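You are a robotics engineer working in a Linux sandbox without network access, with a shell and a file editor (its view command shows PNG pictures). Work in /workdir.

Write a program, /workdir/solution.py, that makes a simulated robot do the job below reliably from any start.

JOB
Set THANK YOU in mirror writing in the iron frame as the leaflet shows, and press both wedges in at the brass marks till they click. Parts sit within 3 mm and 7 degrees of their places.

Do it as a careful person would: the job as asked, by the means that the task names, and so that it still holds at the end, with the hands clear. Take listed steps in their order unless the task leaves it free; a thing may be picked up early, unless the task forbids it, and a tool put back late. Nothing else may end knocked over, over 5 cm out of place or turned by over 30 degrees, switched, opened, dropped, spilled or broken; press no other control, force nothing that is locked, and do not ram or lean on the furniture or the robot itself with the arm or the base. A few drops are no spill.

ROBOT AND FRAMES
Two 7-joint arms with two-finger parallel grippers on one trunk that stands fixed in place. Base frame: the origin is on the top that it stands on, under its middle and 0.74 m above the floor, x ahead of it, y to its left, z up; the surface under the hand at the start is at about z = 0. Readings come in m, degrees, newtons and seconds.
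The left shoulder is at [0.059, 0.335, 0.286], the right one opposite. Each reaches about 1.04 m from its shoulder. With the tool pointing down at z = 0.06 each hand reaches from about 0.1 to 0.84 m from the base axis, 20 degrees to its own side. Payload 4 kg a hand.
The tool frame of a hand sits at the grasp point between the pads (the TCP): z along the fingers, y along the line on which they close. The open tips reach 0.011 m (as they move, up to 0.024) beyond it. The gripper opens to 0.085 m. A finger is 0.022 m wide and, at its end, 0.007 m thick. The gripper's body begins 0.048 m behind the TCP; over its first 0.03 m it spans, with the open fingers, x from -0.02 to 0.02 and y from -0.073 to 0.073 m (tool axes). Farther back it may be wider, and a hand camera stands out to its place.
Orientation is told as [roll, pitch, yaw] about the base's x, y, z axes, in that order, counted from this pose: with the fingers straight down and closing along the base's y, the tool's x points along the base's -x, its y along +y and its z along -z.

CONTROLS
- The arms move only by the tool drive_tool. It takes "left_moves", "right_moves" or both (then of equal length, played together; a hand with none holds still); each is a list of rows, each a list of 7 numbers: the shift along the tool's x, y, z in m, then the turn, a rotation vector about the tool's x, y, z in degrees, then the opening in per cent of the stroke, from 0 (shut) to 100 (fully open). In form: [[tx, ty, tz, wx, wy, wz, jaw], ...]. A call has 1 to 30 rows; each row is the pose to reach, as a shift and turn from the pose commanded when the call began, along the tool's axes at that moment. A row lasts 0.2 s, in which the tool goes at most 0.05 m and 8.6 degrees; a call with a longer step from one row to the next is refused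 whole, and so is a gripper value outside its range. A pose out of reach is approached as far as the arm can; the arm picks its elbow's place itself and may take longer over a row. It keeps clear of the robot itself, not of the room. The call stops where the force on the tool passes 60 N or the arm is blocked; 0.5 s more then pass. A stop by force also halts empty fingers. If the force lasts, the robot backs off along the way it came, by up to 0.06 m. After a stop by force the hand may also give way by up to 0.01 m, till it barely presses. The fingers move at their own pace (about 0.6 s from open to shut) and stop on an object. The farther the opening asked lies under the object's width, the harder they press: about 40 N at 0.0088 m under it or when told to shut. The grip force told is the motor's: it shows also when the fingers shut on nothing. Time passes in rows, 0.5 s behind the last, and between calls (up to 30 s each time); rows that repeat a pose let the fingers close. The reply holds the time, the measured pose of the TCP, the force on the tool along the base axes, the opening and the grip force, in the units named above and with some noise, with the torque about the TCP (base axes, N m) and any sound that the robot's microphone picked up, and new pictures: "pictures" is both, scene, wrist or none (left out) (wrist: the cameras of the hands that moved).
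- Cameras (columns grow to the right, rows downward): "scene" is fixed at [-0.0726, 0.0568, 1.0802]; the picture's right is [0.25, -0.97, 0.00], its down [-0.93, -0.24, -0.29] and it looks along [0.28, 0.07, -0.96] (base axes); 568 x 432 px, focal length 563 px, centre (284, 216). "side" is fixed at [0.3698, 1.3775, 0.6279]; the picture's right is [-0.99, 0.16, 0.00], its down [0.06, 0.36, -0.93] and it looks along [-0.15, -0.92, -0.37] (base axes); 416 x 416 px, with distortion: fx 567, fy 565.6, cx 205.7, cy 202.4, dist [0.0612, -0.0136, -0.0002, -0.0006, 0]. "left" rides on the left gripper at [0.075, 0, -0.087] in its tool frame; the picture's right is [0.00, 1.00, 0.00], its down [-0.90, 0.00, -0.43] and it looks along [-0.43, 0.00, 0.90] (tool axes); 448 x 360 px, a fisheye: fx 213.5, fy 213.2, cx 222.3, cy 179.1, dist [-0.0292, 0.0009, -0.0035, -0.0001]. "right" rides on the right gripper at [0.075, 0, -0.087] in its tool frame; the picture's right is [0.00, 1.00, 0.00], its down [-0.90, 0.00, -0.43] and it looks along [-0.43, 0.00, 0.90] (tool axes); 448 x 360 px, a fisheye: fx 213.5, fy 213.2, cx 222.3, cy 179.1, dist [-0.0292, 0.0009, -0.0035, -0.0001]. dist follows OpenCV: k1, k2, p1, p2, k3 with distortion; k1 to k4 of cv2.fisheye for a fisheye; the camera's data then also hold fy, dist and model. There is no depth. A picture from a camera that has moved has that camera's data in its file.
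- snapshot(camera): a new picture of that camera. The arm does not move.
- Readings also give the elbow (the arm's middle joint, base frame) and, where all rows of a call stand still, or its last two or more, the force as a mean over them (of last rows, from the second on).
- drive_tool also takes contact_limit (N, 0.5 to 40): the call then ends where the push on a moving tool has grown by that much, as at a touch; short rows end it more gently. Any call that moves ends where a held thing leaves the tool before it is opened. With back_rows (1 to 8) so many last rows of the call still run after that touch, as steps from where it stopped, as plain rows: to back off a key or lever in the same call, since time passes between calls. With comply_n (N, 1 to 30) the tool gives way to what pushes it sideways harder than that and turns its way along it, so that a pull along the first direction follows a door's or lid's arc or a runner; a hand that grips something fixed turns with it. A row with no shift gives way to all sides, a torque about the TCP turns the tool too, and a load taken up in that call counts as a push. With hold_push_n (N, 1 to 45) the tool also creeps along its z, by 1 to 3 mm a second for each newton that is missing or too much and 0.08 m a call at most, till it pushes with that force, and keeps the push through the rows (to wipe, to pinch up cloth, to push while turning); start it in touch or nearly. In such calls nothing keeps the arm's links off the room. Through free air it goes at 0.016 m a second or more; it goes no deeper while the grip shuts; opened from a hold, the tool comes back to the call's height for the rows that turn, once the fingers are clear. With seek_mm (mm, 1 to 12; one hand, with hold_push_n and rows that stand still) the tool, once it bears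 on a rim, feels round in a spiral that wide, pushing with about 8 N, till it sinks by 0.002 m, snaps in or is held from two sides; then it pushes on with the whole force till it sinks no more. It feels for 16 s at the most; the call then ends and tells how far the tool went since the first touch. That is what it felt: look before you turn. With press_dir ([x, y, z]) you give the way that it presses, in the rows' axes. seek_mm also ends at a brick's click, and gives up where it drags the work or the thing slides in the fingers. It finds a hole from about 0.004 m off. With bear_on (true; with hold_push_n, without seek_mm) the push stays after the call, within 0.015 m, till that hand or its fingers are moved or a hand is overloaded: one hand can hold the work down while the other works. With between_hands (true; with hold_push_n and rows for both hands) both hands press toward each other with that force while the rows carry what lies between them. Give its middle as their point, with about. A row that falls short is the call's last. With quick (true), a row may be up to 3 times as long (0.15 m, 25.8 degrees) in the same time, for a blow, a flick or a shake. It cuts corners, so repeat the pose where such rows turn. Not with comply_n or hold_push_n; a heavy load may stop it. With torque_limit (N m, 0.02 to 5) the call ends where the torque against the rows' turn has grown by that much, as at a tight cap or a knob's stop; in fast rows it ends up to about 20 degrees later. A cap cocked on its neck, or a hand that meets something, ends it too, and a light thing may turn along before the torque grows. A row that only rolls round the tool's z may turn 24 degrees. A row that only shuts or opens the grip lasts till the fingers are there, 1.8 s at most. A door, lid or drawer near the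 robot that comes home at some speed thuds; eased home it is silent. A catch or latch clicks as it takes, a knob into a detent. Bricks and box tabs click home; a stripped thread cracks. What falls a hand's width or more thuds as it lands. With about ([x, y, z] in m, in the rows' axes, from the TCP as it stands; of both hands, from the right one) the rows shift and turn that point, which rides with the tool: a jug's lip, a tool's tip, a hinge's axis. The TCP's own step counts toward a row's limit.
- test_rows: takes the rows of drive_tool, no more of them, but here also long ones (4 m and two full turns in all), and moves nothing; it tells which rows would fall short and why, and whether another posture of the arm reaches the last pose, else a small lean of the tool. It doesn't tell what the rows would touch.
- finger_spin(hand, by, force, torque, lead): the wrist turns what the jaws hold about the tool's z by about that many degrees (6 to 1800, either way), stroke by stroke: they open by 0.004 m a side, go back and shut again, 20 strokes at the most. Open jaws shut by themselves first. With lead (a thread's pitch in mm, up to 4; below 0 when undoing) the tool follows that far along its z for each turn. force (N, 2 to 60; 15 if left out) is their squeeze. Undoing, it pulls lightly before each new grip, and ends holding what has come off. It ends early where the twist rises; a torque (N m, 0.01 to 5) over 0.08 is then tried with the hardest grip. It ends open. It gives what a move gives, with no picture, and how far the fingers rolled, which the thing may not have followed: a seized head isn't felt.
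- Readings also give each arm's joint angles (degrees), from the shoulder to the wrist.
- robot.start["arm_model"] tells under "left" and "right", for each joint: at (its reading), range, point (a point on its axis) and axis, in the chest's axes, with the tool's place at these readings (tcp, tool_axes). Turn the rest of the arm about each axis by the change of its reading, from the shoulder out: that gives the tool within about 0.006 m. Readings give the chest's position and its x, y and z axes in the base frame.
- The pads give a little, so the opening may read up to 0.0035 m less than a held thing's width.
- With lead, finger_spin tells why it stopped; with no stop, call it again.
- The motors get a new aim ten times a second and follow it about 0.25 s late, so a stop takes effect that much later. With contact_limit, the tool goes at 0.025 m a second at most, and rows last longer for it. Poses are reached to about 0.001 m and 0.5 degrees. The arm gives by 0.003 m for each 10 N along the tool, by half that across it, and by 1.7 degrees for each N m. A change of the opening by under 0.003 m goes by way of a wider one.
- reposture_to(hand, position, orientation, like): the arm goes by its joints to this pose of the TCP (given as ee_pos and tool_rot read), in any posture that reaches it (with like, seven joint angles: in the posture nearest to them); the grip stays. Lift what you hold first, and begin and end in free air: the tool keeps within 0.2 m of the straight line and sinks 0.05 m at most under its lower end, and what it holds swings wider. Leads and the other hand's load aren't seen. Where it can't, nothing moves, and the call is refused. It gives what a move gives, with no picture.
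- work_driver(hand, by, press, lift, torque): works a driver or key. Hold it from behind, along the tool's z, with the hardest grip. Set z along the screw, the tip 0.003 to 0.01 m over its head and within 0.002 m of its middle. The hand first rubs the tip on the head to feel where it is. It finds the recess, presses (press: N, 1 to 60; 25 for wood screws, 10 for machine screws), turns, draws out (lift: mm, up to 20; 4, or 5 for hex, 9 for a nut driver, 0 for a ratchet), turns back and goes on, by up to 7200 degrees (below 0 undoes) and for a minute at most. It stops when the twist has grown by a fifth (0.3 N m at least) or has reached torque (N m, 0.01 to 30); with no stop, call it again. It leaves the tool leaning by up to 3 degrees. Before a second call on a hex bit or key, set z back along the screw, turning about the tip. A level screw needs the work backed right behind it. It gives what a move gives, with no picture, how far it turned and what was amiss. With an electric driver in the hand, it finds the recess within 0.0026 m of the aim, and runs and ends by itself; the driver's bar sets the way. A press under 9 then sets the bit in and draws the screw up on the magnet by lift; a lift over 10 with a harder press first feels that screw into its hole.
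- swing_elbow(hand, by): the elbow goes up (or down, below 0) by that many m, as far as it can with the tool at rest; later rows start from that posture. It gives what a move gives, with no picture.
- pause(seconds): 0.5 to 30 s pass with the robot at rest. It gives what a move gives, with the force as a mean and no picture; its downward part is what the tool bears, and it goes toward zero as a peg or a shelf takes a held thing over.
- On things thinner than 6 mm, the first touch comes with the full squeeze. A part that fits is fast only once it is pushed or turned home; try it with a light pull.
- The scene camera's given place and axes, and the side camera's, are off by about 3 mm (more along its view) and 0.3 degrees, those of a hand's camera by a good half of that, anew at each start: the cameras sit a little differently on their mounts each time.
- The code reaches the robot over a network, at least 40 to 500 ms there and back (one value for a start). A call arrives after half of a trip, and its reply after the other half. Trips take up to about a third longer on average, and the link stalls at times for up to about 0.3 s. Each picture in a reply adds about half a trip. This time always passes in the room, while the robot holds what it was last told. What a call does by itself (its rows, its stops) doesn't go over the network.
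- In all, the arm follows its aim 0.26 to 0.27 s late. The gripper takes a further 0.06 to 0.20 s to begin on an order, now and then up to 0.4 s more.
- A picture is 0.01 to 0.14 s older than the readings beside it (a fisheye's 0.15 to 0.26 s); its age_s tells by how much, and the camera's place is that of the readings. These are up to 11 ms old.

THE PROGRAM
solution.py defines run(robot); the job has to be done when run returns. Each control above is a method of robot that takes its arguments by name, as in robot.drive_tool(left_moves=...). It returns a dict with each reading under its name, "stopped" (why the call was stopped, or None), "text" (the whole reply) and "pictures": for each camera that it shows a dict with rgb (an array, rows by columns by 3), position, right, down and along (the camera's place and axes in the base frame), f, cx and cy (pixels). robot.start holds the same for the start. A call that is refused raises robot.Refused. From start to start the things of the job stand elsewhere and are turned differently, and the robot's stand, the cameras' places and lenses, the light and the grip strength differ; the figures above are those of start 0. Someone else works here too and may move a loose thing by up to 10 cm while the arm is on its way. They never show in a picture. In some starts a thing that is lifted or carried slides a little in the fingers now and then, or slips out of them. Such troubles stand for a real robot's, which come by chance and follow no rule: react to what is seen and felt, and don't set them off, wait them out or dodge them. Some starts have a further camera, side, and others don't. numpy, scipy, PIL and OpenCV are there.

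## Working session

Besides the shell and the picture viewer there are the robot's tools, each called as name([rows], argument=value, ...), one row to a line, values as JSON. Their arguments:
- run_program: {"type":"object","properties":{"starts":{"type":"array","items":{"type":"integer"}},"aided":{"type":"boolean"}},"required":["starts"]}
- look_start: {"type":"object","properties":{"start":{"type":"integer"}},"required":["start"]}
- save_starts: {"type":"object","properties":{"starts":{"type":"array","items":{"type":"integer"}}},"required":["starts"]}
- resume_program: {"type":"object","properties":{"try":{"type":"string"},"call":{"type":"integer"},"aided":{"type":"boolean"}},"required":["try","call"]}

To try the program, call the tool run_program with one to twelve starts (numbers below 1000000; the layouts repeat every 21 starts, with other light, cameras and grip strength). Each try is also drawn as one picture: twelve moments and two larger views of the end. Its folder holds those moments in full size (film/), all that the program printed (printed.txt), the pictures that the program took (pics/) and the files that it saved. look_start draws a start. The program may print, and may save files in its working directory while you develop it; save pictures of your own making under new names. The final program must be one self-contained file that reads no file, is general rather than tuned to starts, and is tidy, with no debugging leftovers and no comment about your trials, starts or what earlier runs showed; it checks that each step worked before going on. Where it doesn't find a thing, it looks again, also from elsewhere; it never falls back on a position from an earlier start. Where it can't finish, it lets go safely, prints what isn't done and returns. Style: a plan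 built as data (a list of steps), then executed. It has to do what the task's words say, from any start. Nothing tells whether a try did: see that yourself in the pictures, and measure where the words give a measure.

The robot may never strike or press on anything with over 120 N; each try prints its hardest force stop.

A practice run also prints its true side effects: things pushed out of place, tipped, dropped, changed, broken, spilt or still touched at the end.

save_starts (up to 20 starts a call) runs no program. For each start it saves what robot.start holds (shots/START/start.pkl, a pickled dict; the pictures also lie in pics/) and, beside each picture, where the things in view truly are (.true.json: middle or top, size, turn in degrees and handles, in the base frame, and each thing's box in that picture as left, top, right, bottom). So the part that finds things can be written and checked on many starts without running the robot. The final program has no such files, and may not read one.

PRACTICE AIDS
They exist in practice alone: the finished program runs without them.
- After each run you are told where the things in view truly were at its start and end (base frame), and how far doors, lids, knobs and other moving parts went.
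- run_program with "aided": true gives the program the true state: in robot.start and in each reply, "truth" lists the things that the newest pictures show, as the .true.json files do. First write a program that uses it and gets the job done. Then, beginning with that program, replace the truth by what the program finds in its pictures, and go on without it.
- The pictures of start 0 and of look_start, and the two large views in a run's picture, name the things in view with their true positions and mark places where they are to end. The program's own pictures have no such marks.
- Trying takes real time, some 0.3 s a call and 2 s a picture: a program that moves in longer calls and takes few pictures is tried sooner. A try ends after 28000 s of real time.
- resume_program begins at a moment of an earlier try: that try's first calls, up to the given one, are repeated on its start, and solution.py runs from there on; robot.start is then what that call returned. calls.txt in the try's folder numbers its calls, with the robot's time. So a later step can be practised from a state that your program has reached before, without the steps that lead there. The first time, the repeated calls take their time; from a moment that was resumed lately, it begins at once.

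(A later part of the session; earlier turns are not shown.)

```bash
cd /workdir && cat src/f_parts.py src/g_grips.py; cat dev/trace_.py; cat dev/cfg.json
```

```text
# ---------------------------------------------------------------- finding the parts

CUBE = box(np.array([22, 24, 22]) * MM, "any")
CUBE_TURNS = Rotation.create_group("O").as_matrix().round()
HALF_TURN = np.diag([-1.0, -1.0, 1.0])
COARSE, SHARP = [(1.6, 4), (0.7, 2)], [(0.8, 3), (0, 4)]
# The ways in which a thing can rest, each as a turn from upright, with how unlikely it is.
RESTS = {
    "bar": [(np.eye(3), 1.0), (turn(X, 90), 1.0), (turn(Y, 90), 1.1)],
    "wedge": [(np.eye(3), 1.0), (turn(X, 90), 1.0), (turn(Y, 90), 1.0), (turn(X, 180), 1.3)],
}


def kind_of(name):
    return name if name in RESTS else "block"


def symmetries(name):
    """The turns that leave a thing looking the same."""
    if name == "bar":
        return [np.eye(3), HALF_TURN, np.diag([1.0, -1.0, -1.0]), np.diag([-1.0, 1.0, -1.0])]
    return [np.eye(3), HALF_TURN] if name in ("H", "N", "O", "wedge") else [np.eye(3)]


def turn_off(name, frame, goal):
    """By how many degrees a thing is turned from a pose."""
    return min(apart(frame @ pose(rotation=same), goal)[1] for same in symmetries(name))


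@dataclass(eq=False)
class Part:
    name: str
    pose: np.ndarray
    misfit: float = 0.0  # the share of its colour in the pictures that its shape leaves unexplained
    flat: bool = True  # it rests on one face
    lead: float = 0.0  # how much worse the next best reading of the pictures is
    views: list = field(default_factory=list)
    studied: bool = False  # it has been looked at closely from several sides

    @property
    def shape(self):
        return SHAPES[self.name]

    @property
    def place(self):
        return self.pose[:3, 3]

    @property
    def box(self):
        return self.pose, self.shape.half

    @property
    def tilt(self):
        return min(angle_between(self.pose[:3, :3] @ same[:, 2], Z) for same in symmetries(self.name))

    @property
    def upright(self):
        return self.flat and self.tilt < 3

    @property
    def plain(self):
        """Whether it clearly stands upright."""
        return self.upright and self.misfit < 0.28 and self.lead > (0.25 if kind_of(self.name) == "block" else 0.15)


def fit_of(part):
    return part.misfit


def differ(a, b):
    """Whether two readings of a thing would have it handled differently."""
    if kind_of(a.name) == "block" and a.tilt > 45:
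        return angle_between(a.pose[:3, 2], b.pose[:3, 2]) > 30
    return a.name != b.name or turn_off(a.name, a.pose, b.pose) > 30


def resting(shape, frame, level):
    """The nearest pose in which a shape lies flat at this height."""
    axis = np.abs(frame[2, :3]).argmax()
    up = frame[:3, axis] * np.sign(frame[2, axis])
    rotation = turn(unit(np.cross(up, Z)), angle_between(up, Z)) @ frame[:3, :3]
    return pose((*frame[:2, 3], level + shape.half[axis]), rotation)


def misfit(patches, shape, frame):
    left, whole = sum(patch.mismatch(shape, frame) for patch in patches)
    return left / (whole + 1e-6)


def slide(patches, shape, frame, stages):
    """Fits a shape that stays flat on what it rests on."""
    scale = np.degrees(MM / np.linalg.norm(shape.half * np.sqrt(1 - np.minimum(frame[2, :3] ** 2, 1))))
    return descend(patches, shape, lambda values: pose(frame[:3, 3] + values * (MM, MM, 0),
                                                       turn(Z, values[2] * scale) @ frame[:3, :3]), 3, stages)


def tumble(patches, shape, frame, stages):
    """Fits a shape that may lie in any way."""
    scale = np.append([1, 1, 1], np.degrees(MM / np.sqrt(shape.radius ** 2 - shape.half ** 2)))
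    return descend(patches, shape, lambda values: frame @ nudge(values * scale), 6, stages)


class Finder:
    """Reads parts out of pictures, by drawing their shapes and comparing."""

    def __init__(self, room):
        self.room = room

    def patches(self, views, shape, frame, known, count=3, margin=9 * MM):
        """Patches of the views that show this spot best, from ways as different as can be."""
        others = self.room.scenery(frame[:3, 3]) + [(part.shape, part.pose) for part in known]
        offsets = np.array([view.eye - frame[:3, 3] for view in views])
        shares = np.array([view.sample(view.valid, carry(frame, shape.corners)[None])[1].mean() for view in views])
        worth = (shares > 0.3) * shares ** 2 * np.maximum(unit(offsets)[:, 2], 0.2) / (offsets ** 2).sum(1)
        patches, least = [], 0.06 * worth.max()
        while len(patches) < count and worth.max() > least:
            k = worth.argmax()
            patch, worth[k] = Patch(views[k], shape, frame, margin, others), 0
            if patch.share > 0.4:
                patches.append(patch)
                worth *= np.clip(np.linalg.norm(unit(offsets) - unit(offsets[k]), axis=1) / 0.6, 0.3, 1) ** 2
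        return patches

    def lying(self, patches, name, frame, stages=SHARP):
        """The reading of a part as flat on its support."""
        shape = SHAPES[name]
        frame = slide(patches, shape, resting(shape, frame, self.room.level(frame[:3, 3])), stages)
        return Part(name, frame, misfit(patches, shape, frame))

    def leaning(self, patches, name, frame, known):
        """The reading of a part in any pose; it counts for less if nothing there holds it so."""
        shape = SHAPES[name]
        frame = tumble(patches, shape, frame, COARSE[:1] + SHARP)
        distance, angle = apart(frame, resting(shape, frame, self.room.level(frame[:3, 3])))
        if angle < 5 and distance < 4 * MM:
            return self.lying(patches, name, frame)
        gaps = np.sort([clearance(frame, [(np.eye(4), shape.half)], [other])[0]
                        for other in self.room.ground() + self.room.fittings() + [part.box for part in known]])
        doubt = 1.15 + min(0.15 * (max(abs(gaps[0]) / MM - 1.5, 0) + max(gaps[1] / MM - 2, 0)), 1)
        return Part(name, frame, misfit(patches, shape, frame) * doubt, flat=False)

    def leanings(self, shape, frame):
        """Poses in which a thing near the board's edge may lean on it."""
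        x, y, _ = self.room.local(frame[:3, 3]) / MM
        (left, right), (near, far) = BOARD
        result = []
        for beyond, outward in ((left - x, -X), (x - right, X), (near - y, -Y), (y - far, Y)):
            outward = self.room.frame[:3, :3] @ outward
            reach = np.abs(outward @ frame[:3, :3]) @ shape.half
            if abs(beyond) * MM < reach + 10 * MM:
                rotation = turn(np.cross(Z, outward), min(25, np.degrees(0.7 * BOARD_TOP / reach))) @ frame[:3, :3]
                result.append(pose((*frame[:2, 3], np.abs(rotation[2]) @ shape.half), rotation))
        return result

    def faces(self, patches, body, turns, flat):
        """Every sign on a block's body in each of these turns, the best match first."""
        trials = []
        for name, rotation in itertools.product(SIGNS, turns):
            if len(symmetries(name)) == 1 or tuple(rotation[:, 0]) > (0, 0, 0):
                frame = body @ pose(rotation=rotation) @ pose(RELIEF / 2 * Z)
                frame = resting(SHAPES[name], frame, self.room.level(frame[:3, 3])) if flat else frame
                trials.append(Part(name, frame, misfit(patches, SHAPES[name], frame), flat))
        return sorted(trials, key=fit_of)

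    def block_readings(self, patches, start, known, thorough):
        plain = [patch.plain() for patch in patches]

        def best(frames):
            return min(frames, key=lambda frame: misfit(plain, CUBE, frame))

        start = slide(plain, CUBE, start, COARSE[:1])
        flat = slide(plain, CUBE, best([start @ pose(rotation=turn(Z, yaw)) for yaw in range(0, 180, 10)]), COARSE)
        upright = [rotation for rotation in CUBE_TURNS if rotation[2, 2] == 1]
        trials = self.faces(patches[:2], flat, CUBE_TURNS if thorough else upright, True)
        readings = [self.lying(patches, trial.name, trial.pose) for trial in trials[:3]]
        if not thorough:
            return readings + [self.lying(patches, "O", flat @ pose(rotation=turn(X, 180)))]
        starts = [flat] + [lean for yaw in (0, 30, 60) for lean in self.leanings(CUBE, flat @ pose(rotation=turn(Z, yaw)))]
        free = best([tumble(plain, CUBE, frame, COARSE) for frame in starts])
        if apart(free, flat)[1] > 6 or apart(free, flat)[0] > 4 * MM:
            readings += [self.leaning(patches, trial.name, trial.pose, known)
                         for trial in self.faces(patches[:2], free, CUBE_TURNS, False)[:3]]
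        first = min(readings, key=fit_of)
        trials = self.faces(patches, first.pose @ pose(-RELIEF / 2 * Z), CUBE_TURNS, first.flat)
        rival = next(trial for trial in trials if differ(trials[0], trial))
        return readings + [self.lying(patches, trial.name, trial.pose) if first.flat else
                           self.leaning(patches, trial.name, trial.pose, known) for trial in (trials[0], rival)]

    def plain_readings(self, patches, name, start, known, thorough):
        shape, readings = SHAPES[name], []
        for rest, odds in RESTS[name]:
            frames = [resting(shape, start @ pose(rotation=turn(Z, yaw) @ rest), self.room.level(start[:3, 3]))
                      for yaw in (range(0, 180, 15) if name == "wedge" else [0])]
            frame = slide(patches, shape, min(frames, key=lambda frame: misfit(patches, shape, frame)), COARSE)
            ends = [frame, pose(frame[:3, 3], HALF_TURN @ frame[:3, :3])]
            for flat in ends[:2 if name == "wedge" and rest[2, 2] ** 2 < 0.5 else 1]:
                found = [self.lying(patches, name, flat)]
                if thorough:
                    found += [self.leaning(patches, name, lean, known) for lean in [flat, *self.leanings(shape, flat)]]
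                readings += [replace(part, misfit=part.misfit * odds) for part in found]
        return readings

    def read(self, kind, place, yaw, views, known, thorough=False):
        """The best reading of a thing of this kind at this spot, or None."""
        shape = SHAPES.get(kind, CUBE)
        start = resting(shape, pose(place, turn(Z, yaw)), self.room.level(place))
        patches = self.patches(views, shape, start, known, 3 + thorough, (10 if kind == "block" else 14) * MM)
        if not patches:
            return None
        readings = sorted(self.block_readings(patches, start, known, thorough) if kind == "block" else
                          self.plain_readings(patches, kind, start, known, thorough), key=fit_of)
        part = readings[0]
        rival = next((other.misfit for other in readings if differ(part, other)), 1)
        return replace(part, lead=rival / part.misfit - 1, views=list(views))

    def refit(self, part, view, known):
        """A known part as a new view shows it, or None if it is not in that view."""
        patches = self.patches([view], part.shape, part.pose, known)
        if not patches:
            return None
        frame = slide(patches, part.shape, part.pose, COARSE[:1] + SHARP)
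        return replace(part, pose=frame, misfit=misfit(patches, part.shape, frame), views=[*part.views, view])

    def discover(self, views, known, area):
        """The parts that lie within an area of the table and are not known yet."""
        colours, found = ColourMap(views, self.room, area), []
        colours.erase([part.box for part in known] + self.room.holders() + self.room.marks())
        for suspects in itertools.islice(colours.spots(), 40):
            readings = [self.read(*suspect, views, known + found) for suspect in suspects]
            part = min(filter(None, readings), key=fit_of, default=None)
            if part and part.misfit < 0.7:
                found.append(part)
                colours.erase([part.box])
        return found


class ColourMap:
    """The table from above, merged from several views: warmth, greenness and strength of colour."""

    def __init__(self, views, room, area):
        xs, ys = (np.arange(low - 0.06, high + 0.06, 2 * MM) for low, high in area)
        self.grid, self.layers = plane(room.frame, xs, ys, 17 * MM), []
        self.fresh = np.pad(np.ones((len(ys) - 60, len(xs) - 60), np.uint8), 30)
        for view in views:
            tint = view.channels[..., :2] * CHANNEL_WEIGHTS / (view.channels[..., 2:] + 15)
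            image = np.dstack([tint, np.clip(7 * np.linalg.norm(tint, axis=-1) - 1, 0, 1)])
            distance = np.linalg.norm(self.grid - view.eye, axis=-1)
            weight = view.sample(view.valid, self.grid)[1] * (distance < 0.45) * (view.eye[2] / distance ** 2) ** 4
            self.layers.append((view, image, view.project(self.grid).astype(np.float32), weight.astype(np.float32)))

    def erase(self, boxes):
        for (view, image, _, _), (frame, half) in itertools.product(self.layers, boxes):
            view.blank(image, box_corners(frame, half + 2 * MM))

    def merged(self):
        total = sum(cv2.remap(image, pixels, None, cv2.INTER_LINEAR) * weight[..., None]
                    for _, image, pixels, weight in self.layers)
        return total / (sum(layer[3] for layer in self.layers)[..., None] + 1e-6)

    def spots(self):
        """For each spot of colour that is left, what it may be: kind, place and heading."""
        while True:
            colours = self.merged()
            strength = smooth(colours[..., 2], 2) * self.fresh
            row, column = np.unravel_index(strength.argmax(), strength.shape)
            if strength[row, column] < 0.35:
                return
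            cv2.circle(self.fresh, (int(column), int(row)), 6, 0, -1)
            near = np.linalg.norm(self.grid - self.grid[row, column], axis=-1)
            weight = colours[..., 2] * (near < 15 * MM)
            place = np.tensordot(weight, self.grid, 2) / weight.sum()
            hue = np.degrees(np.arctan2(colours[..., 1], colours[..., 0]))
            brown = (hue > -48) & (hue < -12) & (colours[..., 2] > 0.4) & (near < 0.12)
            brass = (hue > 8) & (hue < 45) & (colours[..., 0] > 0.5)
            suspects = [("block", place, 0.0)]
            if np.sum(weight * brass) > 0.3 * weight.sum():
                suspects.append(("wedge", place, 0.0))
            if np.sum(weight * brown) > 0.5 * weight.sum():
                labels, _ = ndimage.label(brown)
                points = self.grid[labels == np.bincount(labels.ravel(), (weight * brown).ravel()).argmax()]
                along = np.linalg.eigh(np.cov(points.T, bias=True))[1][:, -1]
                ends = np.percentile((points - points.mean(0)) @ along, (2, 98))
                suspects.append(("bar", points.mean(0) + along * ends.mean(), heading(along)))
            yield suspects


# ---------------------------------------------------------------- choosing grips

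PAD = np.array([11, 37]) * MM  # half the width of a finger's pad, and its length
REST_TURNS = [np.eye(3), turn(X, 90), turn(X, -90), turn(Y, 90), turn(Y, -90), turn(X, 180)]


@dataclass
class Hold:
    """A way to take a part and where to put it."""
    arm: Arm
    tool: np.ndarray  # the tool's pose in the part's axes
    width: float
    gap: float  # between each open finger and the part
    goal: np.ndarray = None
    skew: float = 0.0  # where room is short, the hand comes rolled by this angle and the part settles between the pads

    def coming_to(self, part):
        return skewed(part.pose @ self.tool, self.width, self.skew)


def grip_pose(width, closing, approach, point):
    """The tool's pose when its fingertips end at this point."""
    return pose(point - tip(width) * approach, np.column_stack([np.cross(closing, approach), closing, approach]))


def skewed(tools, width, angle):
    """Tool poses rolled about the line between the fingertips."""
    return tools @ pose(tip(width) * Z, turn(X, angle)) @ pose(-tip(width) * Z)


def all_grips(part):
    """For each axis that the fingers can close along: width, tool poses in the part's axes, and how firm each is."""
    half, down = part.shape.half, -part.pose[2, :3]
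    for axis in np.flatnonzero((half < 20 * MM) & (np.abs(down) < 0.66)):
        closing, first, second = np.roll(np.eye(3), -axis, axis=0)
        across = np.linspace(-0.97, 0.97, 31)
        face = (across[:, None, None] * first + across[:, None] * second).reshape(-1, 3) * half
        cell = 4 * np.prod(np.delete(half, axis)) / len(face)
        tools, firmness = [], []
        for approach in (turn(closing, angle) @ first for angle in range(0, 360, 15)):
            if approach @ down < 0.45:
                continue
            side, depth = np.cross(closing, approach), (np.abs(approach) * (half < 20 * MM)) @ half
            anchors = np.outer(np.arange(-2, 3), 21 * MM * X if part.name == "bar" else 4 * MM * side)
            for reach, anchor in itertools.product(np.arange(-5.5 * MM - depth, depth + 2 * MM, 2.5 * MM), anchors):
                point = anchor + reach * approach
                behind = (point - face) @ approach
                held = face[(behind > 0) & (behind < PAD[1]) & (np.abs((face - point) @ side) < PAD[0])]
                if len(held) * cell > 35 * MM ** 2:
                    firm = min(len(held) * cell / (220 * MM ** 2), 1) - 15 * np.linalg.norm(held.mean(0))
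                    tools += [grip_pose(2 * half[axis], way * closing, approach, point) for way in (1, -1)]
                    firmness += [firm - 0.25 * (axis == 2)] * 2
        yield 2 * half[axis], np.array(tools), np.array(firmness)


def lifted(tools, height):
    """Tool poses drawn up by a height, in the direction that keeps the fingers astride the part."""
    tools = np.array(tools)
    tools[..., :3, 3] += height * unit(Z - tools[..., :3, 1] * tools[..., 2:3, 1])
    return tools


def hover_height(part_pose, shape):
    return max(55 * MM, np.abs(part_pose[2, :3]) @ shape.half + 35 * MM)


def leeway(hand, tools, width, gap, height, room, things):
    """How much space the hand has to come down to each tool pose, shut there and rise; below 0 where it cannot."""
    space = np.where(reachable(hand, tools) & reachable(hand, lifted(tools, height)), FAR, -1.0)
    shut, wide, rises = finger_boxes(width), hand_boxes(width + 2 * gap), np.linspace(0, height, 4)
    ground = room.ground()
    for rise, boxes, fixed in ((0, shut + wide, ground), *((rise, wide, things) for rise in rises),
                               *((rise, shut, room.upright()) for rise in rises)):
        left = space > 0
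        if left.any():
            least = clearance(lifted(tools[left], rise), boxes, fixed)
            space[left] = np.minimum(space[left], np.where(least < 0.9 * MM, -1, least + 3 * MM) if fixed is ground else least)
    return space


def flips_left(name, rotation):
    """How many quarter turns part a resting pose from upright."""
    if name == "bar":
        return (1, 2, 0)[np.abs(rotation[2]).argmax()]
    return round(1 - rotation[2, 2])


def slant(tools):
    """A cost for tool poses whose fingers do not point down."""
    return 0.5 * (1 + tools[:, 2, 2]) ** 2


def standing(shape, rest):
    """The pose of a shape that rests so at the origin."""
    return pose(np.abs(rest[2]) @ shape.half * Z, rest)


def workable(shape, rest, tools, width):
    """Which of these tool poses, in a part's axes, can come to it and leave it where it rests so on an empty table."""
    frame, table = standing(shape, rest), slab(np.eye(4), (-900, 900), (-900, 900), (-200, 0))
    tools = frame @ tools
    good = (np.abs(tools[:, 2, 1]) < 0.1) & (tools[:, 2, 2] < -0.45)
    for rise in (0, 25 * MM):
        good[good] = clearance(lifted(tools[good], rise), hand_boxes(width + 12 * MM), [table, (frame, shape.half)]) > 1.5 * MM
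    return good


def best_by_turn(tools, scores, good):
    """Among the good tool poses, the index of the best one for each way that the hand is turned."""
    order = np.flatnonzero(good)[np.argsort(-scores[good])]
    return order[np.unique(tools[order, :3, :3].round(2).reshape(-1, 9) + 0.0, axis=0, return_index=True)[1]]


def setting_grips(name, depth):
    """The two tool poses, in its own axes, in which an upright part is held to be set."""
    half, offset = SHAPES[name].half, 3.5 * MM * (kind_of(name) == "block")
    return np.array([grip_pose(2 * half[1], way * Y, -Z, (offset, 0, half[2] - depth)) for way in (1, -1)])


def next_grips(name, rest):
    """What may come next for a part that rests so: each a width and tool poses that all have to be free."""
    part, choices = Part(name, standing(SHAPES[name], rest)), []
    better = [other for other in REST_TURNS if flips_left(name, other) < flips_left(name, rest)]
    if not better:
        return [(2 * part.shape.half[1], pose(rotation=rest.T) @ setting_grips(name, 10 * MM))]
    for (width, tools, firmness), end in itertools.product(all_grips(part), better):
        good = workable(part.shape, rest, tools, width) & workable(part.shape, end, tools, width)
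        scores = firmness - slant(part.pose @ tools) - slant(pose(rotation=end) @ tools)
        choices += [(scores[k], width, tools[[k]]) for k in best_by_turn(tools, scores, good)]
    return [choice[1:] for choice in sorted(choices, key=lambda choice: -choice[0])[:6]]
"""dev wrapper: logs every call, keeps all views and the shop's state for offline study"""
import sys,time,pickle,functools,traceback,types; sys.path.insert(0,'/workdir/dev')
import numpy as np
import core as C
from core import *
out=None; RD={}; VIEWS=[]; JOB=[]; T0=time.time(); STATES=[]
def P(*a): print(f"{RD.get('time_s',0):6.1f}",*a,file=out,flush=True)
def loc(p): return np.round(JOB[0].shop.room.local(np.asarray(p))*1e3,1).tolist() if JOB and JOB[0].shop.room else np.round(p,3).tolist()
def fmt(x):
    if isinstance(x,Part): return f"<{x.name} {loc(x.place)} yaw{heading((inverse(JOB[0].shop.room.frame)@x.pose)[:,0]):.1f} t{x.tilt:.0f}{'' if x.flat else ' lean'} m{x.misfit:.2f} l{x.lead:.2f}>"
    if isinstance(x,Hold): return f"<{x.arm.hand} w{x.width*1e3:.0f} g{x.gap*1e3:.0f} a{np.round(x.tool[:3,2],2).tolist()} p{np.round(x.tool[:3,3]*1e3).tolist()} ->{fmt(x.goal)}>"
    if isinstance(x,np.ndarray) and x.shape==(4,4): return f"{loc(x[:3,3])}"
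    if isinstance(x,np.ndarray) and x.shape==(3,): return f"{loc(x)}"
    if isinstance(x,Step): return str(x)
    if isinstance(x,Arm): return x.hand
    if isinstance(x,View): return f"v{x.number}"
    if isinstance(x,(list,tuple)): return '['+' '.join(map(fmt,x))+']' if len(x)<20 else '[..]'
    if isinstance(x,float): return f'{x:.4g}'
    return str(x)[:60] if not isinstance(x,np.ndarray) else '[arr]'
def wrap_(cls,name,show=None,before=False):
    f=getattr(cls,name)
    @functools.wraps(f)
    def g(self,*a,**k):
        t=time.time()
        if before: P('>',name,*map(fmt,a if show is None else [a[i] for i in show if i<len(a)]))
        r=f(self,*a,**k)
        if not before or r is not None: P(' ',name,*([] if before else map(fmt,a if show is None else [a[i] for i in show if i<len(a)])),'=',fmt(r),f'({time.time()-t:.1f}s)')
        return r
    setattr(cls,name,g)
class Bot:
    def __init__(s,r): s.r=r; s.start=r.start; s.Refused=r.Refused; s.n=0; s.quiet=False
    def __getattr__(s,name):
        def call(**k):
            L=getattr(s.r,name)(**k); s.n+=1; RD.update(L)
            if L.get('time_s',0)>CFG.get('cap',1600): raise Guard('time')
            if name not in('snapshot','pause'):
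                h=k.get('hand') or ('left' if 'left_moves' in k else 'right')
                ex={q:v for q,v in L.items() if q not in s.start and 'allow' not in q and 'mean' not in q and q not in('truth','pictures')}
                rows=k.get(h+'_moves',[]); st=L['stopped'] or ''
                st='TOUCH'+st[14:17] if 'as much as was asked' in st else st
                F=np.round(JOB[0].shop.room.frame[:3,:3].T@L[h+'_force'],1).tolist() if JOB and JOB[0].shop.room else ''
                P(f"    #{s.n} {name[:5]} {h[0]} n{len(rows)} c{k.get('contact_limit','')} {loc(L[h+'_ee_pos'])} w{L[h+'_width']*1e3:.1f} F{F}",st,ex or '')
            return L
        return call
_init=View.__init__
def init(self,picture,mount=np.eye(4),hidden=()):
    _init(self,picture,mount,hidden); self.number=len(VIEWS)
    VIEWS.append(dict(pic=picture,view=self,hidden=hidden,truth=RD.get('truth'),t=RD.get('time_s')))
View.__init__=init
_ji=Job.__init__
def ji(self,robot): JOB[:]=[self]; _ji(self,robot)
Job.__init__=ji
for n in ('inspect','search','take','put_down','park','survey'): wrap_(Shop,n,before=True)
wrap_(Shop,'setting_hold',[0]); wrap_(Shop,'turning_hold',[0]); wrap_(Shop,'let_go',[]); wrap_(Arm,'look',[])
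wrap_(Finder,'discover',[]); wrap_(Finder,'refit',[0,1]); wrap_(Job,'carry_out',before=True); wrap_(Job,'recover',before=True)
_read=Finder.read; _disc=Finder.discover; IN=[0]
def read(self,kind,place,yaw,views,known,thorough=False):
    t=time.time(); r=_read(self,kind,place,yaw,views,known,thorough)
    if not IN[0]: P('  read',kind,'thorough' if thorough else '',[v.number for v in views][-5:],fmt(r),f'({time.time()-t:.1f}s)')
    return r
def disc(self,*a):
    IN[0]=1
    try: return _disc(self,*a)
    finally: IN[0]=0
Finder.read=read; Finder.discover=disc
_cg=Shop.check_grip
def cg(self):
    g=self.arm.grip.copy(); r=_cg(self); h=self.arm.grip; STATES.append(('grip',len(VIEWS)-1,self.arm.load and self.arm.load.name,self.arm.pose,g,h))
    P('  grip',np.round((h-g)[:3,3]*1e3,1).tolist(),np.round(turn_vector(h[:3,:3]@g[:3,:3].T),1).tolist()); return r
Shop.check_grip=cg
_lk=Arm.look
def lk(self):
    v=_lk(self); VIEWS[v.number]['parts']=[(p.name,p.pose.copy()) for p in JOB[0].shop.parts]; return v
Arm.look=lk
class Guard(BaseException): pass
import os,json
CFG=json.load(open('/workdir/dev/cfg.json'))
_co=Job.carry_out
def co(self,step):
    s=self.shop; keep=[(p,p.views) for p in s.parts]; r=s.robot
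    for p in s.parts: p.views=[]
    s.robot=None
    for a in s.arms: a.robot=None
    rd=dict(s.readings); s.readings.pop('pictures',None)
    pickle.dump(self,open(f'state_{len(self.done)}_{r.n}.pkl','wb'))
    s.readings.update(rd); s.robot=r
    for a in s.arms: a.robot=r
    for p,v in keep: p.views=v
    if len(self.done)>=CFG.get('until',99): raise Guard('until')
    return _co(self,step)
Job.carry_out=co
def run(robot):
    global out,T0
    out=open('dev.txt','w'); T0=time.time(); VIEWS.clear(); STATES.clear(); RD.clear(); JOB.clear(); count=[0]
    def say(*a):
        P('!!',*a); print(f"{RD.get('time_s',0):.0f}",*a); count[0]+=1
        if count[0]>=CFG.get('troubles',10) and 'not done' not in a[0]: raise Guard('troubles')
    C.print=say; bot=Bot(robot)
    try:
        if robot.start['time_s']>1:
            job=pickle.load(open(CFG['state'],'rb')); JOB[:]=[job]; job.shop.robot=bot; bot.n=int(CFG['state'][:-4].split('_')[-1])
            for a in job.shop.arms: a.robot=bot
            job.shop.readings.update(robot.start); plan=build_plan()
            job.done={plan[k]:p for k,p in enumerate(job.done.values())}
            job.work(plan)
        else: C.run(bot)
    except BaseException: P(traceback.format_exc()); print(traceback.format_exc()[-300:])
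    s=JOB[0].shop
    for d in VIEWS: d['mount']=inverse(d['view'].given)@d['view'].frame; del d['view']
    pickle.dump(dict(views=VIEWS,states=STATES,frame=s.room and s.room.frame,leaflet=s.room and s.room.leaflet),open('log.pkl','wb'))
    print('real',round(time.time()-T0),'views',len(VIEWS))
{"troubles":4,"cap":1400}
```

```bash
cd /workdir && cut -c1-170 runs/010_start14/dev.txt | sed -n '/carry_out close row/,$p' | head -170; ls runs/010_start14 runs/010_start14/pics | head -60
```

```text
 442.1 > carry_out close row (T at 44, 30 mm)
 442.1   setting_hold <T [-151.9, 126.1, 20.5] yaw-0.0 t0 m0.11 l1.65> = <left w25 g6 a[0.0, 0.0, -1.0] p[4.0, 0.0, 26.0] ->[43.6, 29.7, 25.3]> (0.0s)
 442.1 > take <T [-151.9, 126.1, 20.5] yaw-0.0 t0 m0.11 l1.65> <left w25 g6 a[0.0, 0.0, -1.0] p[4.0, 0.0, 26.0] ->[43.6, 29.7, 25.3]>
 444.9     #231 drive l n7 c [-148.8, 126.5, 101.1] w85.2 F[0.4, 0.1, 0.9]  
 446.2   look = v46 (1.7s)
 446.2   refit <T [-151.9, 126.1, 20.5] yaw-0.0 t0 m0.11 l1.65> v46 = <T [-152.7, 126.6, 20.5] yaw-1.9 t0 m0.08 l1.65> (0.0s)
 446.2   read block  [13, 14, 15, 16, 46] <T [-152.5, 126.5, 20.5] yaw-1.4 t0 m0.12 l1.59> (0.2s)
 446.2   refit <T [-151.9, 126.1, 20.5] yaw-0.0 t0 m0.11 l1.65> v46 = <T [-152.7, 126.6, 20.5] yaw-1.9 t0 m0.08 l1.65> (0.0s)
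 448.9     #234 drive l n3 c [-149.3, 125.8, 76.3] w37.3 F[0.1, -1.0, -0.6]  
 450.9     #235 drive l n6 c4 [-149.4, 126.6, 51.1] w37.3 F[-0.3, 0.4, 0.2]  
 453.1     #236 drive l n3 c4 [-148.5, 126.1, 46.0] w37.3 F[-0.4, -0.1, -0.1]  
 455.1     #237 drive l n1 c [-149.0, 126.3, 46.1] w25.1 F[0.6, 0.5, -0.2]  
 456.7     #238 drive l n4 c [-149.1, 126.0, 101.4] w25.1 F[0.6, 0.0, 0.6]  
 459.1     #239 drive l n8 c [47.4, 29.7, 89.7] w25.1 F[0.6, -0.2, -1.0]  
 460.4   look = v47 (1.9s)
 460.4   grip [-1.0, 0.0, -0.6] [0.0, 2.2, 0.0]
 462.2     #242 drive l n2 c [53.1, 28.8, 78.1] w25.1 F[-0.0, 1.0, 0.3]  
 464.0     #243 drive l n5 c3 [54.5, 27.6, 64.8] w25.1 F[-0.1, -0.5, 0.0]  
 466.4     #244 drive l n8 c4 [48.4, 27.7, 66.1] w25.1 F[3.6, -1.0, 0.0]  
 467.6     #245 drive l n2 c [48.0, 27.8, 66.5] w25.1 F[4.0, -0.3, 0.1]  
 472.6     #246 drive l n21 c10 [48.2, 27.8, 51.0] w25.1 F[2.3, 0.0, 7.4]  
 474.0     #247 drive l n3 c3 [48.2, 28.3, 51.0] w25.1 F[1.6, -2.1, 6.8]  
 475.8     #248 drive l n1 c [48.4, 28.6, 51.2] w29.0 F[0.9, -0.2, -1.1]  
 477.4     #249 drive l n4 c [45.8, 30.5, 57.4] w29.0 F[0.3, 0.4, -0.5]  
 479.0     #250 drive l n4 c [46.1, 31.1, 100.2] w29.0 F[0.4, 0.0, 0.7]  
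 479.0   let_go = <T [42.8, 28.1, 26.1] yaw0.0 t1 m0.00 l0.00> (3.2s)
 480.6     #251 drive l n1 c [45.7, 30.8, 99.8] w85.3 F[0.8, 0.4, -0.4]  
 481.9   look = v48 (1.7s)
 481.9   refit <T [43.6, 29.7, 25.3] yaw-0.0 t0 m0.00 l0.00> v48 = <T [42.9, 29.7, 25.3] yaw0.4 t0 m0.07 l0.00> (0.0s)
 481.9   carry_out = True (31.4s)
 481.9 > carry_out set bar (bar at 0, 11 mm)
 481.9   setting_hold <bar [12.0, -233.3, 7.0] yaw-109.8 t0 m0.14 l0.98> = None (0.0s)
 481.9   setting_hold <bar [12.0, -233.3, 7.0] yaw-109.8 t0 m0.14 l0.98> = None (0.0s)
 481.9   turning_hold <bar [12.0, -233.3, 7.0] yaw-109.8 t0 m0.14 l0.98> = <left w12 g6 a[0.26, 0.0, -0.97] p[-6.0, 0.0, 21.0] ->[-30.0, -170.0, 7.0]> (0.9s)
 481.9 > take <bar [12.0, -233.3, 7.0] yaw-109.8 t0 m0.14 l0.98> <left w12 g6 a[0.26, 0.0, -0.97] p[-6.0, 0.0, 21.0] ->[-30.0, -170.0, 7.0]>
 486.7     #254 drive l n12 c [12.1, -226.9, 83.2] w85.3 F[-0.6, 1.0, -0.5]  
 488.0   look = v49 (1.7s)
 488.0   refit <bar [12.0, -233.3, 7.0] yaw-109.8 t0 m0.14 l0.98> v49 = <bar [12.8, -231.8, 7.0] yaw-109.9 t0 m0.11 l0.98> (0.0s)
 488.0   read bar  [13, 14, 15, 16, 49] <bar [12.8, -232.2, 7.0] yaw-109.7 t0 m0.10 l0.99> (0.4s)
 488.0   refit <bar [12.0, -233.3, 7.0] yaw-109.8 t0 m0.14 l0.98> v49 = <bar [12.8, -231.8, 7.0] yaw-109.9 t0 m0.11 l0.98> (0.0s)
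 490.4     #257 drive l n3 c [15.7, -226.5, 57.6] w24.0 F[-0.3, -0.3, 0.1]  
 492.2     #258 drive l n5 c4 [14.4, -226.2, 33.0] w24.0 F[-1.0, 0.6, -0.1]  
 493.4     #259 drive l n2 c4 [15.5, -226.9, 28.1] w24.0 F[-0.4, -0.1, -0.4]  
 494.8     #260 drive l n1 c [15.5, -227.0, 28.3] w12.0 F[0.6, -0.1, 0.1]  
 496.5     #261 drive l n4 c [15.5, -226.9, 83.3] w12.0 F[-0.1, 0.2, 0.0]  
 496.5 > put_down [-30.0, -170.0, 7.0]
 498.9     #262 drive l n8 c [-25.7, -166.3, 73.4] w12.0 F[0.2, 0.6, 0.0]  
 500.2   look = v50 (2.3s)
 500.2   grip [-2.6, 0.0, 3.3] [-0.0, -0.5, 0.0]
 502.0     #265 drive l n2 c [-22.4, -166.4, 60.8] w12.0 F[0.8, -0.1, -1.1]  
 504.1     #266 drive l n6 c3 [-22.8, -165.8, 34.2] w12.0 F[-0.2, 0.4, -0.5]  
 506.9     #267 drive l n9 c2 [-22.1, -165.8, 28.7] w12.0 F[-0.1, 0.1, 0.6] TOUCH 9  {'stopped in row 9 (left hand)': "the force on the tool changed by as much as was ask
 508.6     #268 drive l n1 c [-22.1, -165.8, 28.7] w23.5 F[0.4, -0.1, 0.4]  
 510.2     #269 drive l n4 c [-22.0, -166.2, 40.7] w23.5 F[0.5, 0.1, -0.4]  
 511.8     #270 drive l n4 c [-21.9, -166.3, 84.1] w23.5 F[0.4, -0.1, -0.3]  
 511.8   let_go = <bar [-29.4, -170.0, 4.8] yaw-150.0 t0 m0.00 l0.00> (2.6s)
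 513.4     #271 drive l n1 c [-22.2, -166.3, 83.3] w85.3 F[0.0, -0.1, -0.2]  
 514.7   look = v51 (1.7s)
 514.7   read bar  [51] <bar [-27.6, -169.0, 7.0] yaw-149.9 t0 m0.09 l1.10> (0.3s)
 514.7   setting_hold <bar [-27.6, -169.0, 7.0] yaw-149.9 t0 m0.09 l1.10> = <left w12 g6 a[0.0, 0.0, -1.0] p[0.0, 0.0, 23.0] ->[0.0, 11.2, 20.8]> (0.0s)
 514.7 > take <bar [-27.6, -169.0, 7.0] yaw-149.9 t0 m0.09 l1.10> <left w12 g6 a[0.0, 0.0, -1.0] p[0.0, 0.0, 23.0] ->[0.0, 11.2, 20.8]>
 522.9     #274 drive l n30 c [-39.2, -161.5, 196.1] w85.3 F[0.3, -0.6, -0.6]  
 525.1     #275 drive l n7 c [-27.2, -168.6, 85.8] w85.3 F[0.2, -0.4, 0.2]  
 526.4   look = v52 (1.8s)
 526.4   refit <bar [-27.6, -169.0, 7.0] yaw-149.9 t0 m0.09 l1.10> v52 = <bar [-26.7, -168.9, 7.0] yaw-150.0 t0 m0.04 l1.10> (0.0s)
 526.4   read bar  [51, 52] <bar [-27.4, -169.2, 7.0] yaw-149.8 t0 m0.07 l1.93> (0.3s)
 526.4   refit <bar [-27.6, -169.0, 7.0] yaw-149.9 t0 m0.09 l1.10> v52 = <bar [-26.7, -168.9, 7.0] yaw-150.0 t0 m0.04 l1.10> (0.0s)
 528.6     #278 drive l n3 c [-27.8, -168.6, 59.5] w24.1 F[-0.3, 0.3, 0.4]  
 530.5     #279 drive l n5 c4 [-25.7, -169.2, 36.1] w24.1 F[0.3, -0.1, 0.3]  
 531.9     #280 drive l n3 c4 [-26.5, -169.2, 31.3] w24.1 F[0.1, 0.5, -0.7]  
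 533.1     #281 drive l n1 c [-26.5, -169.2, 31.4] w11.8 F[-0.2, 0.4, 0.7]  
 534.7     #282 drive l n4 c [-26.8, -168.8, 86.1] w11.8 F[0.3, -0.3, -0.6]  
 536.4     #283 swing l n0 c [-26.7, -168.8, 85.6] w11.8 F[0.1, 0.6, -0.7]  {'left hand out of reach, approached as far as the arm can': 'row 1'}
 542.0     #284 drive l n23 c [-1.0, -6.8, 89.8] w11.8 F[-0.2, 1.5, 0.3]  
 543.2   look = v53 (1.8s)
 543.2   grip [0.0, 0.0, 0.0] [0.0, 0.0, 0.0]
 545.2     #287 drive l n3 c [0.4, -6.7, 73.2] w11.8 F[-0.8, -0.1, -0.8]  
 547.4     #288 drive l n7 c3 [-0.5, -7.7, 54.8] w11.8 F[-0.3, -0.0, 0.0]  
 549.7     #289 drive l n8 c2 [-4.2, -7.5, 55.1] w11.8 F[0.7, -0.3, 1.3] TOUCH 8  {'stopped in row 8 (left hand)': "the force on the tool changed by as much as was asked;
 552.7     #290 drive l n11 c3 [-1.0, -6.9, 49.4] w11.8 F[1.9, -0.2, 1.2]  
 554.4     #291 drive l n8 c3 [-1.2, -6.9, 46.6] w11.8 F[2.2, -0.1, -0.8] TOUCH 5  {'stopped in row 5 (left hand)': "the force on the tool changed by as much as was asked
 555.6     #292 drive l n1 c [-1.6, -7.0, 46.9] w16.1 F[-0.1, 0.3, 1.1]  
 557.2     #293 drive l n4 c [-1.6, -7.0, 59.2] w16.1 F[-0.1, 0.4, 0.5]  
 558.4     #294 drive l n2 c [-1.4, -7.0, 67.8] w16.1 F[0.8, -0.2, 0.9]  
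 558.4   let_go = <bar [-1.2, -6.9, 22.2] yaw-0.1 t0 m0.00 l0.00> (2.5s)
 559.8     #295 drive l n2 c [-0.5, -22.3, 69.1] w0.0 F[-0.4, 0.2, -1.1]  
 561.0     #296 drive l n2 c [0.3, -22.6, 55.2] w0.0 F[-0.2, -0.1, -0.3]  
 563.4     #297 drive l n8 c2 [0.2, -22.9, 46.6] w0.0 F[0.1, 0.1, -0.1]  
 568.0     #298 drive l n19 c8 [0.3, -3.1, 46.8] w0.0 F[0.3, 0.4, -0.7]  
 570.2     #299 drive l n7 c8 [0.4, -0.2, 47.3] w0.0 F[0.5, -3.9, 0.2]  
 571.4     #300 drive l n2 c [0.2, -0.4, 48.8] w0.0 F[-0.1, -2.5, -0.7]  
 573.0     #301 drive l n4 c [-0.2, 0.3, 99.5] w0.0 F[-0.4, -0.9, 0.1]  
 574.8     #302 drive l n1 c [-0.5, 0.3, 99.2] w84.7 F[-0.1, -0.1, 0.2]  
 576.1   look = v54 (1.8s)
 576.1   refit <bar [0.0, 11.2, 20.8] yaw-0.0 t0 m0.00 l0.00> v54 = <bar [0.2, 8.9, 20.8] yaw0.1 t0 m0.20 l0.00> (0.0s)
 576.1   carry_out = True (63.9s)
 576.1 > carry_out set block (heart at -44, -7 mm)
 576.1   setting_hold <heart [84.7, -117.1, 11.5] yaw88.2 t0 m0.08 l1.30> = <left w25 g6 a[0.0, 0.0, -1.0] p[4.0, 0.0, 28.0] ->[-44.4, -7.3, 25.3]> (0.0s)
 576.1 > take <heart [84.7, -117.1, 11.5] yaw88.2 t0 m0.08 l1.30> <left w25 g6 a[0.0, 0.0, -1.0] p[4.0, 0.0, 28.0] ->[-44.4, -7.3, 25.3]>
 580.3     #305 drive l n14 c [85.6, -114.1, 94.8] w84.7 F[0.6, -0.3, 0.7]  
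 581.6   look = v55 (1.7s)
 581.6   refit <heart [84.7, -117.1, 11.5] yaw88.2 t0 m0.08 l1.30> v55 = <heart [84.8, -117.2, 11.5] yaw87.8 t0 m0.04 l1.30> (0.0s)
 581.6   read block  [13, 14, 15, 16, 55] <heart [84.9, -117.1, 11.5] yaw88.3 t0 m0.05 l2.52> (0.3s)
 581.6   refit <heart [84.7, -117.1, 11.5] yaw88.2 t0 m0.08 l1.30> v55 = <heart [84.8, -117.2, 11.5] yaw87.8 t0 m0.04 l1.30> (0.0s)
 584.3     #308 drive l n3 c [84.3, -113.6, 69.5] w37.1 F[-0.1, 0.1, 0.1]  
 586.1     #309 drive l n5 c4 [85.1, -113.3, 44.2] w37.1 F[-0.4, -1.3, 0.3]  
 587.4     #310 drive l n2 c4 [85.6, -114.3, 40.2] w37.1 F[-1.1, 0.5, 0.6]  
 588.8     #311 drive l n1 c [85.5, -113.8, 40.0] w24.9 F[0.1, 0.1, 1.2]  
 590.4     #312 drive l n4 c [84.3, -113.2, 95.0] w24.9 F[0.3, -0.1, -0.9]  
 592.1     #313 swing l n0 c [84.5, -113.3, 94.7] w24.9 F[-0.3, 0.1, -0.8]  {'left hand out of reach, approached as far as the arm can': 'row 1'}
 595.9     #314 drive l n14 c [-41.6, -8.9, 94.4] w24.9 F[-0.1, -0.3, -0.7]  
 597.2   look = v56 (2.0s)
 597.2   grip [0.0, 0.0, 0.0] [0.0, 0.0, 0.0]
 599.1     #317 drive l n2 c [-36.8, -9.1, 81.8] w24.9 F[0.6, -0.5, 0.6]  
 601.7     #318 drive l n9 c3 [-37.2, -10.7, 56.3] w24.9 F[-0.7, 0.1, 0.4]  
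 603.4     #319 drive l n6 c2 [-37.1, -9.2, 56.7] w24.9 F[-0.6, -1.2, 0.5] TOUCH 5  {'stopped in row 5 (left hand)': "the force on the tool changed by as much as was aske
 606.0     #320 drive l n9 c3 [-41.8, -9.1, 56.2] w24.9 F[1.6, -0.3, 0.6] TOUCH 9  {'stopped in row 9 (left hand)': "the force on the tool changed by as much as was asked
 607.7     #321 drive l n6 c3 [-41.9, -9.3, 54.0] w24.9 F[0.4, 0.1, 0.8] TOUCH 5  {'stopped in row 5 (left hand)': "the force on the tool changed by as much as was asked;
 609.1     #322 drive l n1 c [-42.1, -9.2, 53.8] w28.8 F[-1.1, 0.1, -0.4]  
 610.7     #323 drive l n4 c [-41.7, -9.3, 66.5] w28.8 F[0.3, -0.3, -0.3]  
 612.4     #324 drive l n4 c [-41.6, -9.1, 109.0] w28.8 F[0.2, -0.4, -0.4]  
 612.4   let_go = <heart [-45.2, -9.4, 25.5] yaw0.1 t0 m0.00 l0.00> (2.3s)
 614.0     #325 drive l n1 c [-41.7, -9.1, 108.9] w85.1 F[0.5, -0.6, -0.5]  
 615.2   look = v57 (2.1s)
 615.2   refit <heart [-44.4, -7.3, 25.3] yaw-0.0 t0 m0.00 l0.00> v57 = <heart [-45.2, -10.9, 25.3] yaw-0.4 t0 m0.08 l0.00> (0.0s)
 615.2 > search [-44.4, -7.3, 25.3]
 617.5     #328 drive l n4 c [-71.6, -7.8, 154.1] w85.1 F[0.5, 0.9, 0.3]  
 618.7   look = v58 (1.5s)
 618.7   discover = [<heart [-44.8, -11.1, 25.3] yaw0.1 t0 m0.06 l2.93>] (0.1s)
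 618.7   search = True (2.4s)
 618.7 !! set block (heart at -44, -7 mm): the heart is not in its place
 618.7 Traceback (most recent call last):
  File "/workdir/dev/core.py", line 1869, in carry_out
    self.check(step, getattr(self, step.action)(step, goal))
    ~~~~~~~~~~^^^^^^^^^^^^^^^^^^^^^^^^^^^^^^^^^^^^^^^^^^^^^^
  File "/workdir/dev/core.py", line 1847, in check
    raise Trouble(f"the {step.name} is not in its place")
core.Trouble: the heart is not in its place

During handling of the above exception, another exception occurred:

Traceback (most recent call last):
  File "/workdir/dev/trace_.py", line 106, in run
    else: C.run(bot)
          ~~~~~^^^^^
  File "/workdir/dev/core.py", line 1890, in run
    job.work(build_plan())
    ~~~~~~~~^^^^^^^^^^^^^^
  File "/workdir/dev/core.py", line 1878, in work
    if step not in self.done and not self.carry_out(step):
                                     ~~~~~~~~~~~~~~^^^^^^
  File "/workdir/dev/trace_.py", line 90, in co
    return _co(self,step)
  File "/workdir/dev/trace_.py", line 26, in g
    r=f(self,*a,**k)
  File "/workdir/dev/core.py", line 1872, in carry_out
    print(f"{step}: {trouble}")
    ~~~~~^^^^^^^^^^^^^^^^^^^^^^
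  File "/workdir/dev/trace_.py", line 97, in say
    if count[0]>=CFG.get('troubles',10) and 'not done' not in a[0]: raise Guard('troubles')
                                                                    ^^^^^^^^^^^^^^^^^^^^^^^
trace_.Guard: troubles

runs/010_start14:
calls.txt
dev.txt
film
film.png
log.pkl
pics
printed.txt
solution.py
state_0_57.pkl
state_1_79.pkl
state_2_135.pkl
state_3_208.pkl
state_4_230.pkl
state_5_253.pkl
state_6_304.pkl

runs/010_start14/pics:
000_left.json
000_left.png
000_right.json
000_right.png
000_scene.json
000_scene.png
000_side.json
000_side.png
006_left.json
006_left.png
010_left.json
010_left.png
014_left.json
014_left.png
019_left.json
019_left.png
024_left.json
024_left.png
028_left.json
028_left.png
036_right.json
036_right.png
040_right.json
040_right.png
044_right.json
044_right.png
049_right.json
049_right.png
054_right.json
054_right.png
058_right.json
058_right.png
062_right.json
062_right.png
065_right.json
065_right.png
069_right.json
069_right.png
072_right.json
072_right.png
076_right.json
076_right.png
```

View /workdir/runs/010_start14/film.png

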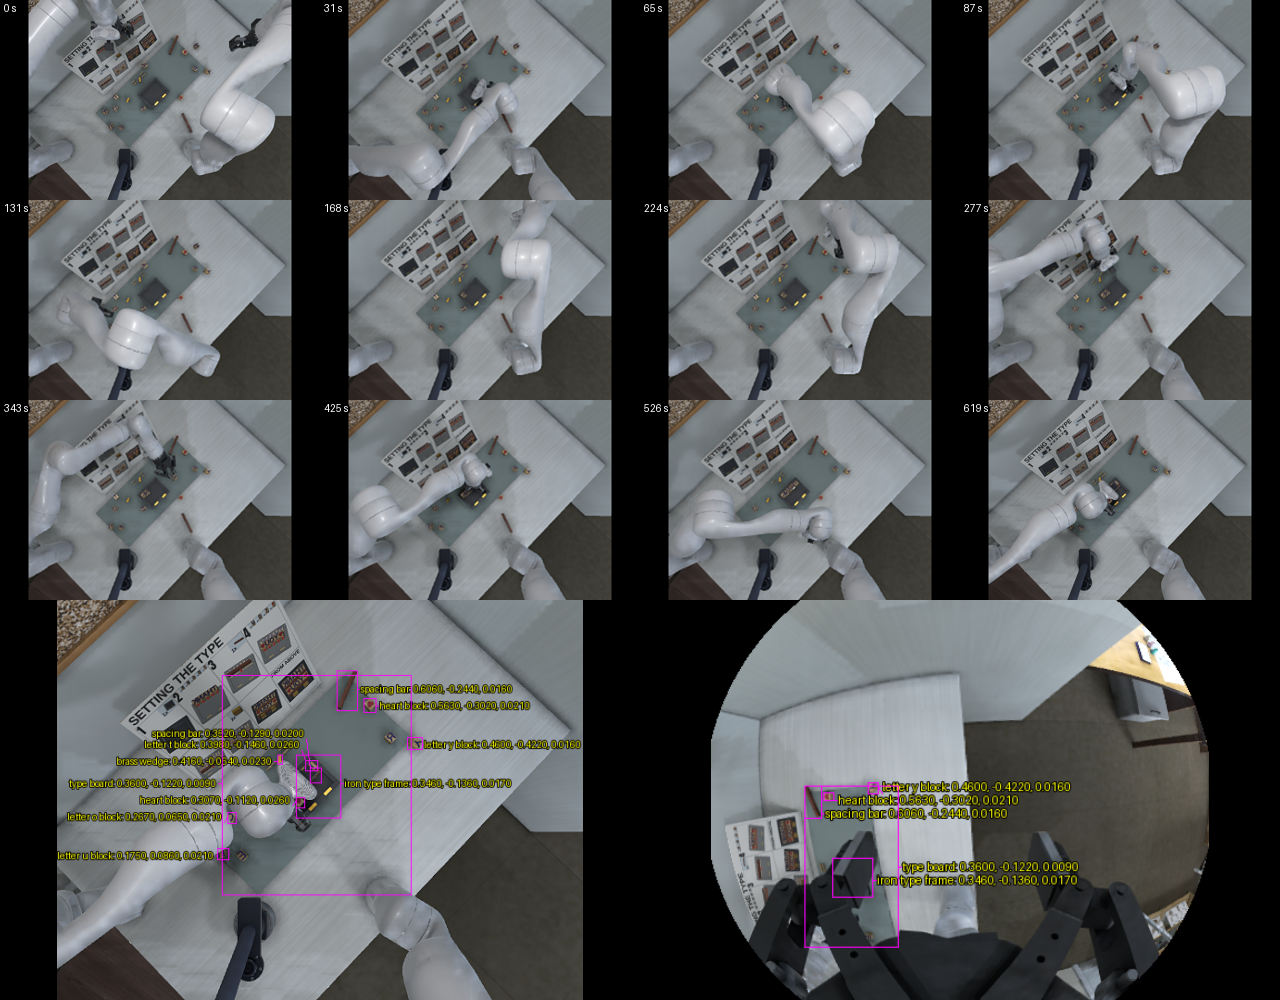

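```bash
cd /workdir && cat dev/data.py | head -40; cat dev/up.py; ls runs/010_start14/pics | tail -12; cat dev/truth.py; cat dev/geo.py
```

```text
import pickle,cv2,numpy as np
def load(run):
    out=[]
    for tag,h,L in pickle.load(open(f'/workdir/runs/{run}/log.pkl','rb')):
        for c,p in L['pictures'].items(): out.append(dict(tag=tag,cam=c,pic=p,L=L))
    return out
def sheet(ims,cols,s=1,out='/workdir/view/a.png',labels=None):
    ims=[np.ascontiguousarray(cv2.resize(i,None,fx=s,fy=s,interpolation=cv2.INTER_CUBIC if s>1 else cv2.INTER_AREA)) for i in ims]
    h=max(i.shape[0] for i in ims); w=max(i.shape[1] for i in ims); rows=(len(ims)+cols-1)//cols
    S=np.zeros((rows*h,cols*w,3),np.uint8)
    for k,i in enumerate(ims):
        if i.ndim==2: i=np.dstack([i]*3)
        if labels: cv2.putText(i,str(labels[k]),(2,12),0,.45,(255,255,0),1)
        S[k//cols*h:k//cols*h+i.shape[0],k%cols*w:k%cols*w+i.shape[1]]=i
    cv2.imwrite(out,S[...,::-1])
import sys,cv2
# up.py in out scale [x0 y0 x1 y1]
im=cv2.imread(sys.argv[1]); s=float(sys.argv[3])
if len(sys.argv)>4:
    x0,y0,x1,y1=map(int,sys.argv[4:8]); im=im[y0:y1,x0:x1]
cv2.imwrite(sys.argv[2],cv2.resize(im,None,fx=s,fy=s,interpolation=cv2.INTER_CUBIC))
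327_left.json
327_left.png
346_left.json
346_left.png
349_left.json
349_left.png
359_left.json
359_left.png
371_left.json
371_left.png
374_left.json
374_left.png
import json,glob,sys,pickle
def truth(s):
    T={}
    for f in sorted(glob.glob(f'shots/{s}/pics/*.true.json')):
        for t in json.load(open(f))['things']:
            T[(t['name'],tuple(t['centre']))]=t
    return list(T.values())
if __name__=='__main__':
  for s in map(int,sys.argv[1:]):
    st=pickle.load(open(f'shots/{s}/start.pkl','rb'))
    print('==',s,list(st['pictures']),st['left_ee_pos'],st['right_ee_pos'],st['chest position'])
    for t in sorted(truth(s),key=lambda t:t['name']):
        print('  ',t['name'].replace('letter ','').replace(' block',''),t['centre'],t['yaw'],t['tilt'],t['foot_top_z'],{k:v for k,v in t.items() if k not in('name','centre','yaw','tilt','foot_top_z','box','size')} or '')
import numpy as np,cv2,pickle,json
def proj(p,X):
    d=np.asarray(X,float)-np.array(p['position']); x=d@np.array(p['right']); y=d@np.array(p['down']); z=d@np.array(p['along'])
    fy=p.get('fy',p['f'])
    if p.get('model')=='fisheye':
        r=np.hypot(x,y)+1e-12; t=np.arctan2(r,z); k=p['dist']; td=t*(1+k[0]*t**2+k[1]*t**4+k[2]*t**6+k[3]*t**8)
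        return np.stack([p['cx']+p['f']*td*x/r,p['cy']+fy*td*y/r],-1)
    x=x/z;y=y/z
    if p.get('model')=='radial':
        k=p['dist']; r2=x*x+y*y; s=1+k[0]*r2+k[1]*r2*r2+k[4]*r2**3
        x,y=x*s+2*k[2]*x*y+k[3]*(r2+2*x*x),y*s+k[2]*(r2+2*y*y)+2*k[3]*x*y
    return np.stack([p['cx']+p['f']*x,p['cy']+fy*y],-1)
def ortho(p,o,U,V,ur,vr,res):
    u=np.arange(ur[0],ur[1],res); v=np.arange(vr[1],vr[0],-res)
    X=np.array(o)+u[None,:,None]*np.array(U)+v[:,None,None]*np.array(V)
    m=proj(p,X).astype(np.float32)
    return cv2.remap(p['rgb'],m[...,0],m[...,1],cv2.INTER_CUBIC)
A={0,5,6,11,19}
def work(s):
    if s%21 in A: return np.array([.298,.109,0]),np.array([0,-1.,0]),np.array([1.,0,0])
    c=np.sqrt(.5); return np.array([.346,-.136,0]),np.array([c,-c,0]),np.array([c,c,0])
def grid(im,ur,vr,res,step):
    im=im.copy()
    for u in np.arange(np.ceil(ur[0]/step)*step,ur[1],step):
        x=int(round((u-ur[0])/res)); im[::4,min(x,im.shape[1]-1)]=(255,255,0); cv2.putText(im,f'{u:.2f}',(x+2,12),0,.4,(255,255,0))
    for v in np.arange(np.ceil(vr[0]/step)*step,vr[1],step):
        y=int(round((vr[1]-v)/res)); im[min(y,im.shape[0]-1),::4]=(255,255,0); cv2.putText(im,f'{v:.2f}',(2,y-2),0,.4,(255,255,0))
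    return im
```

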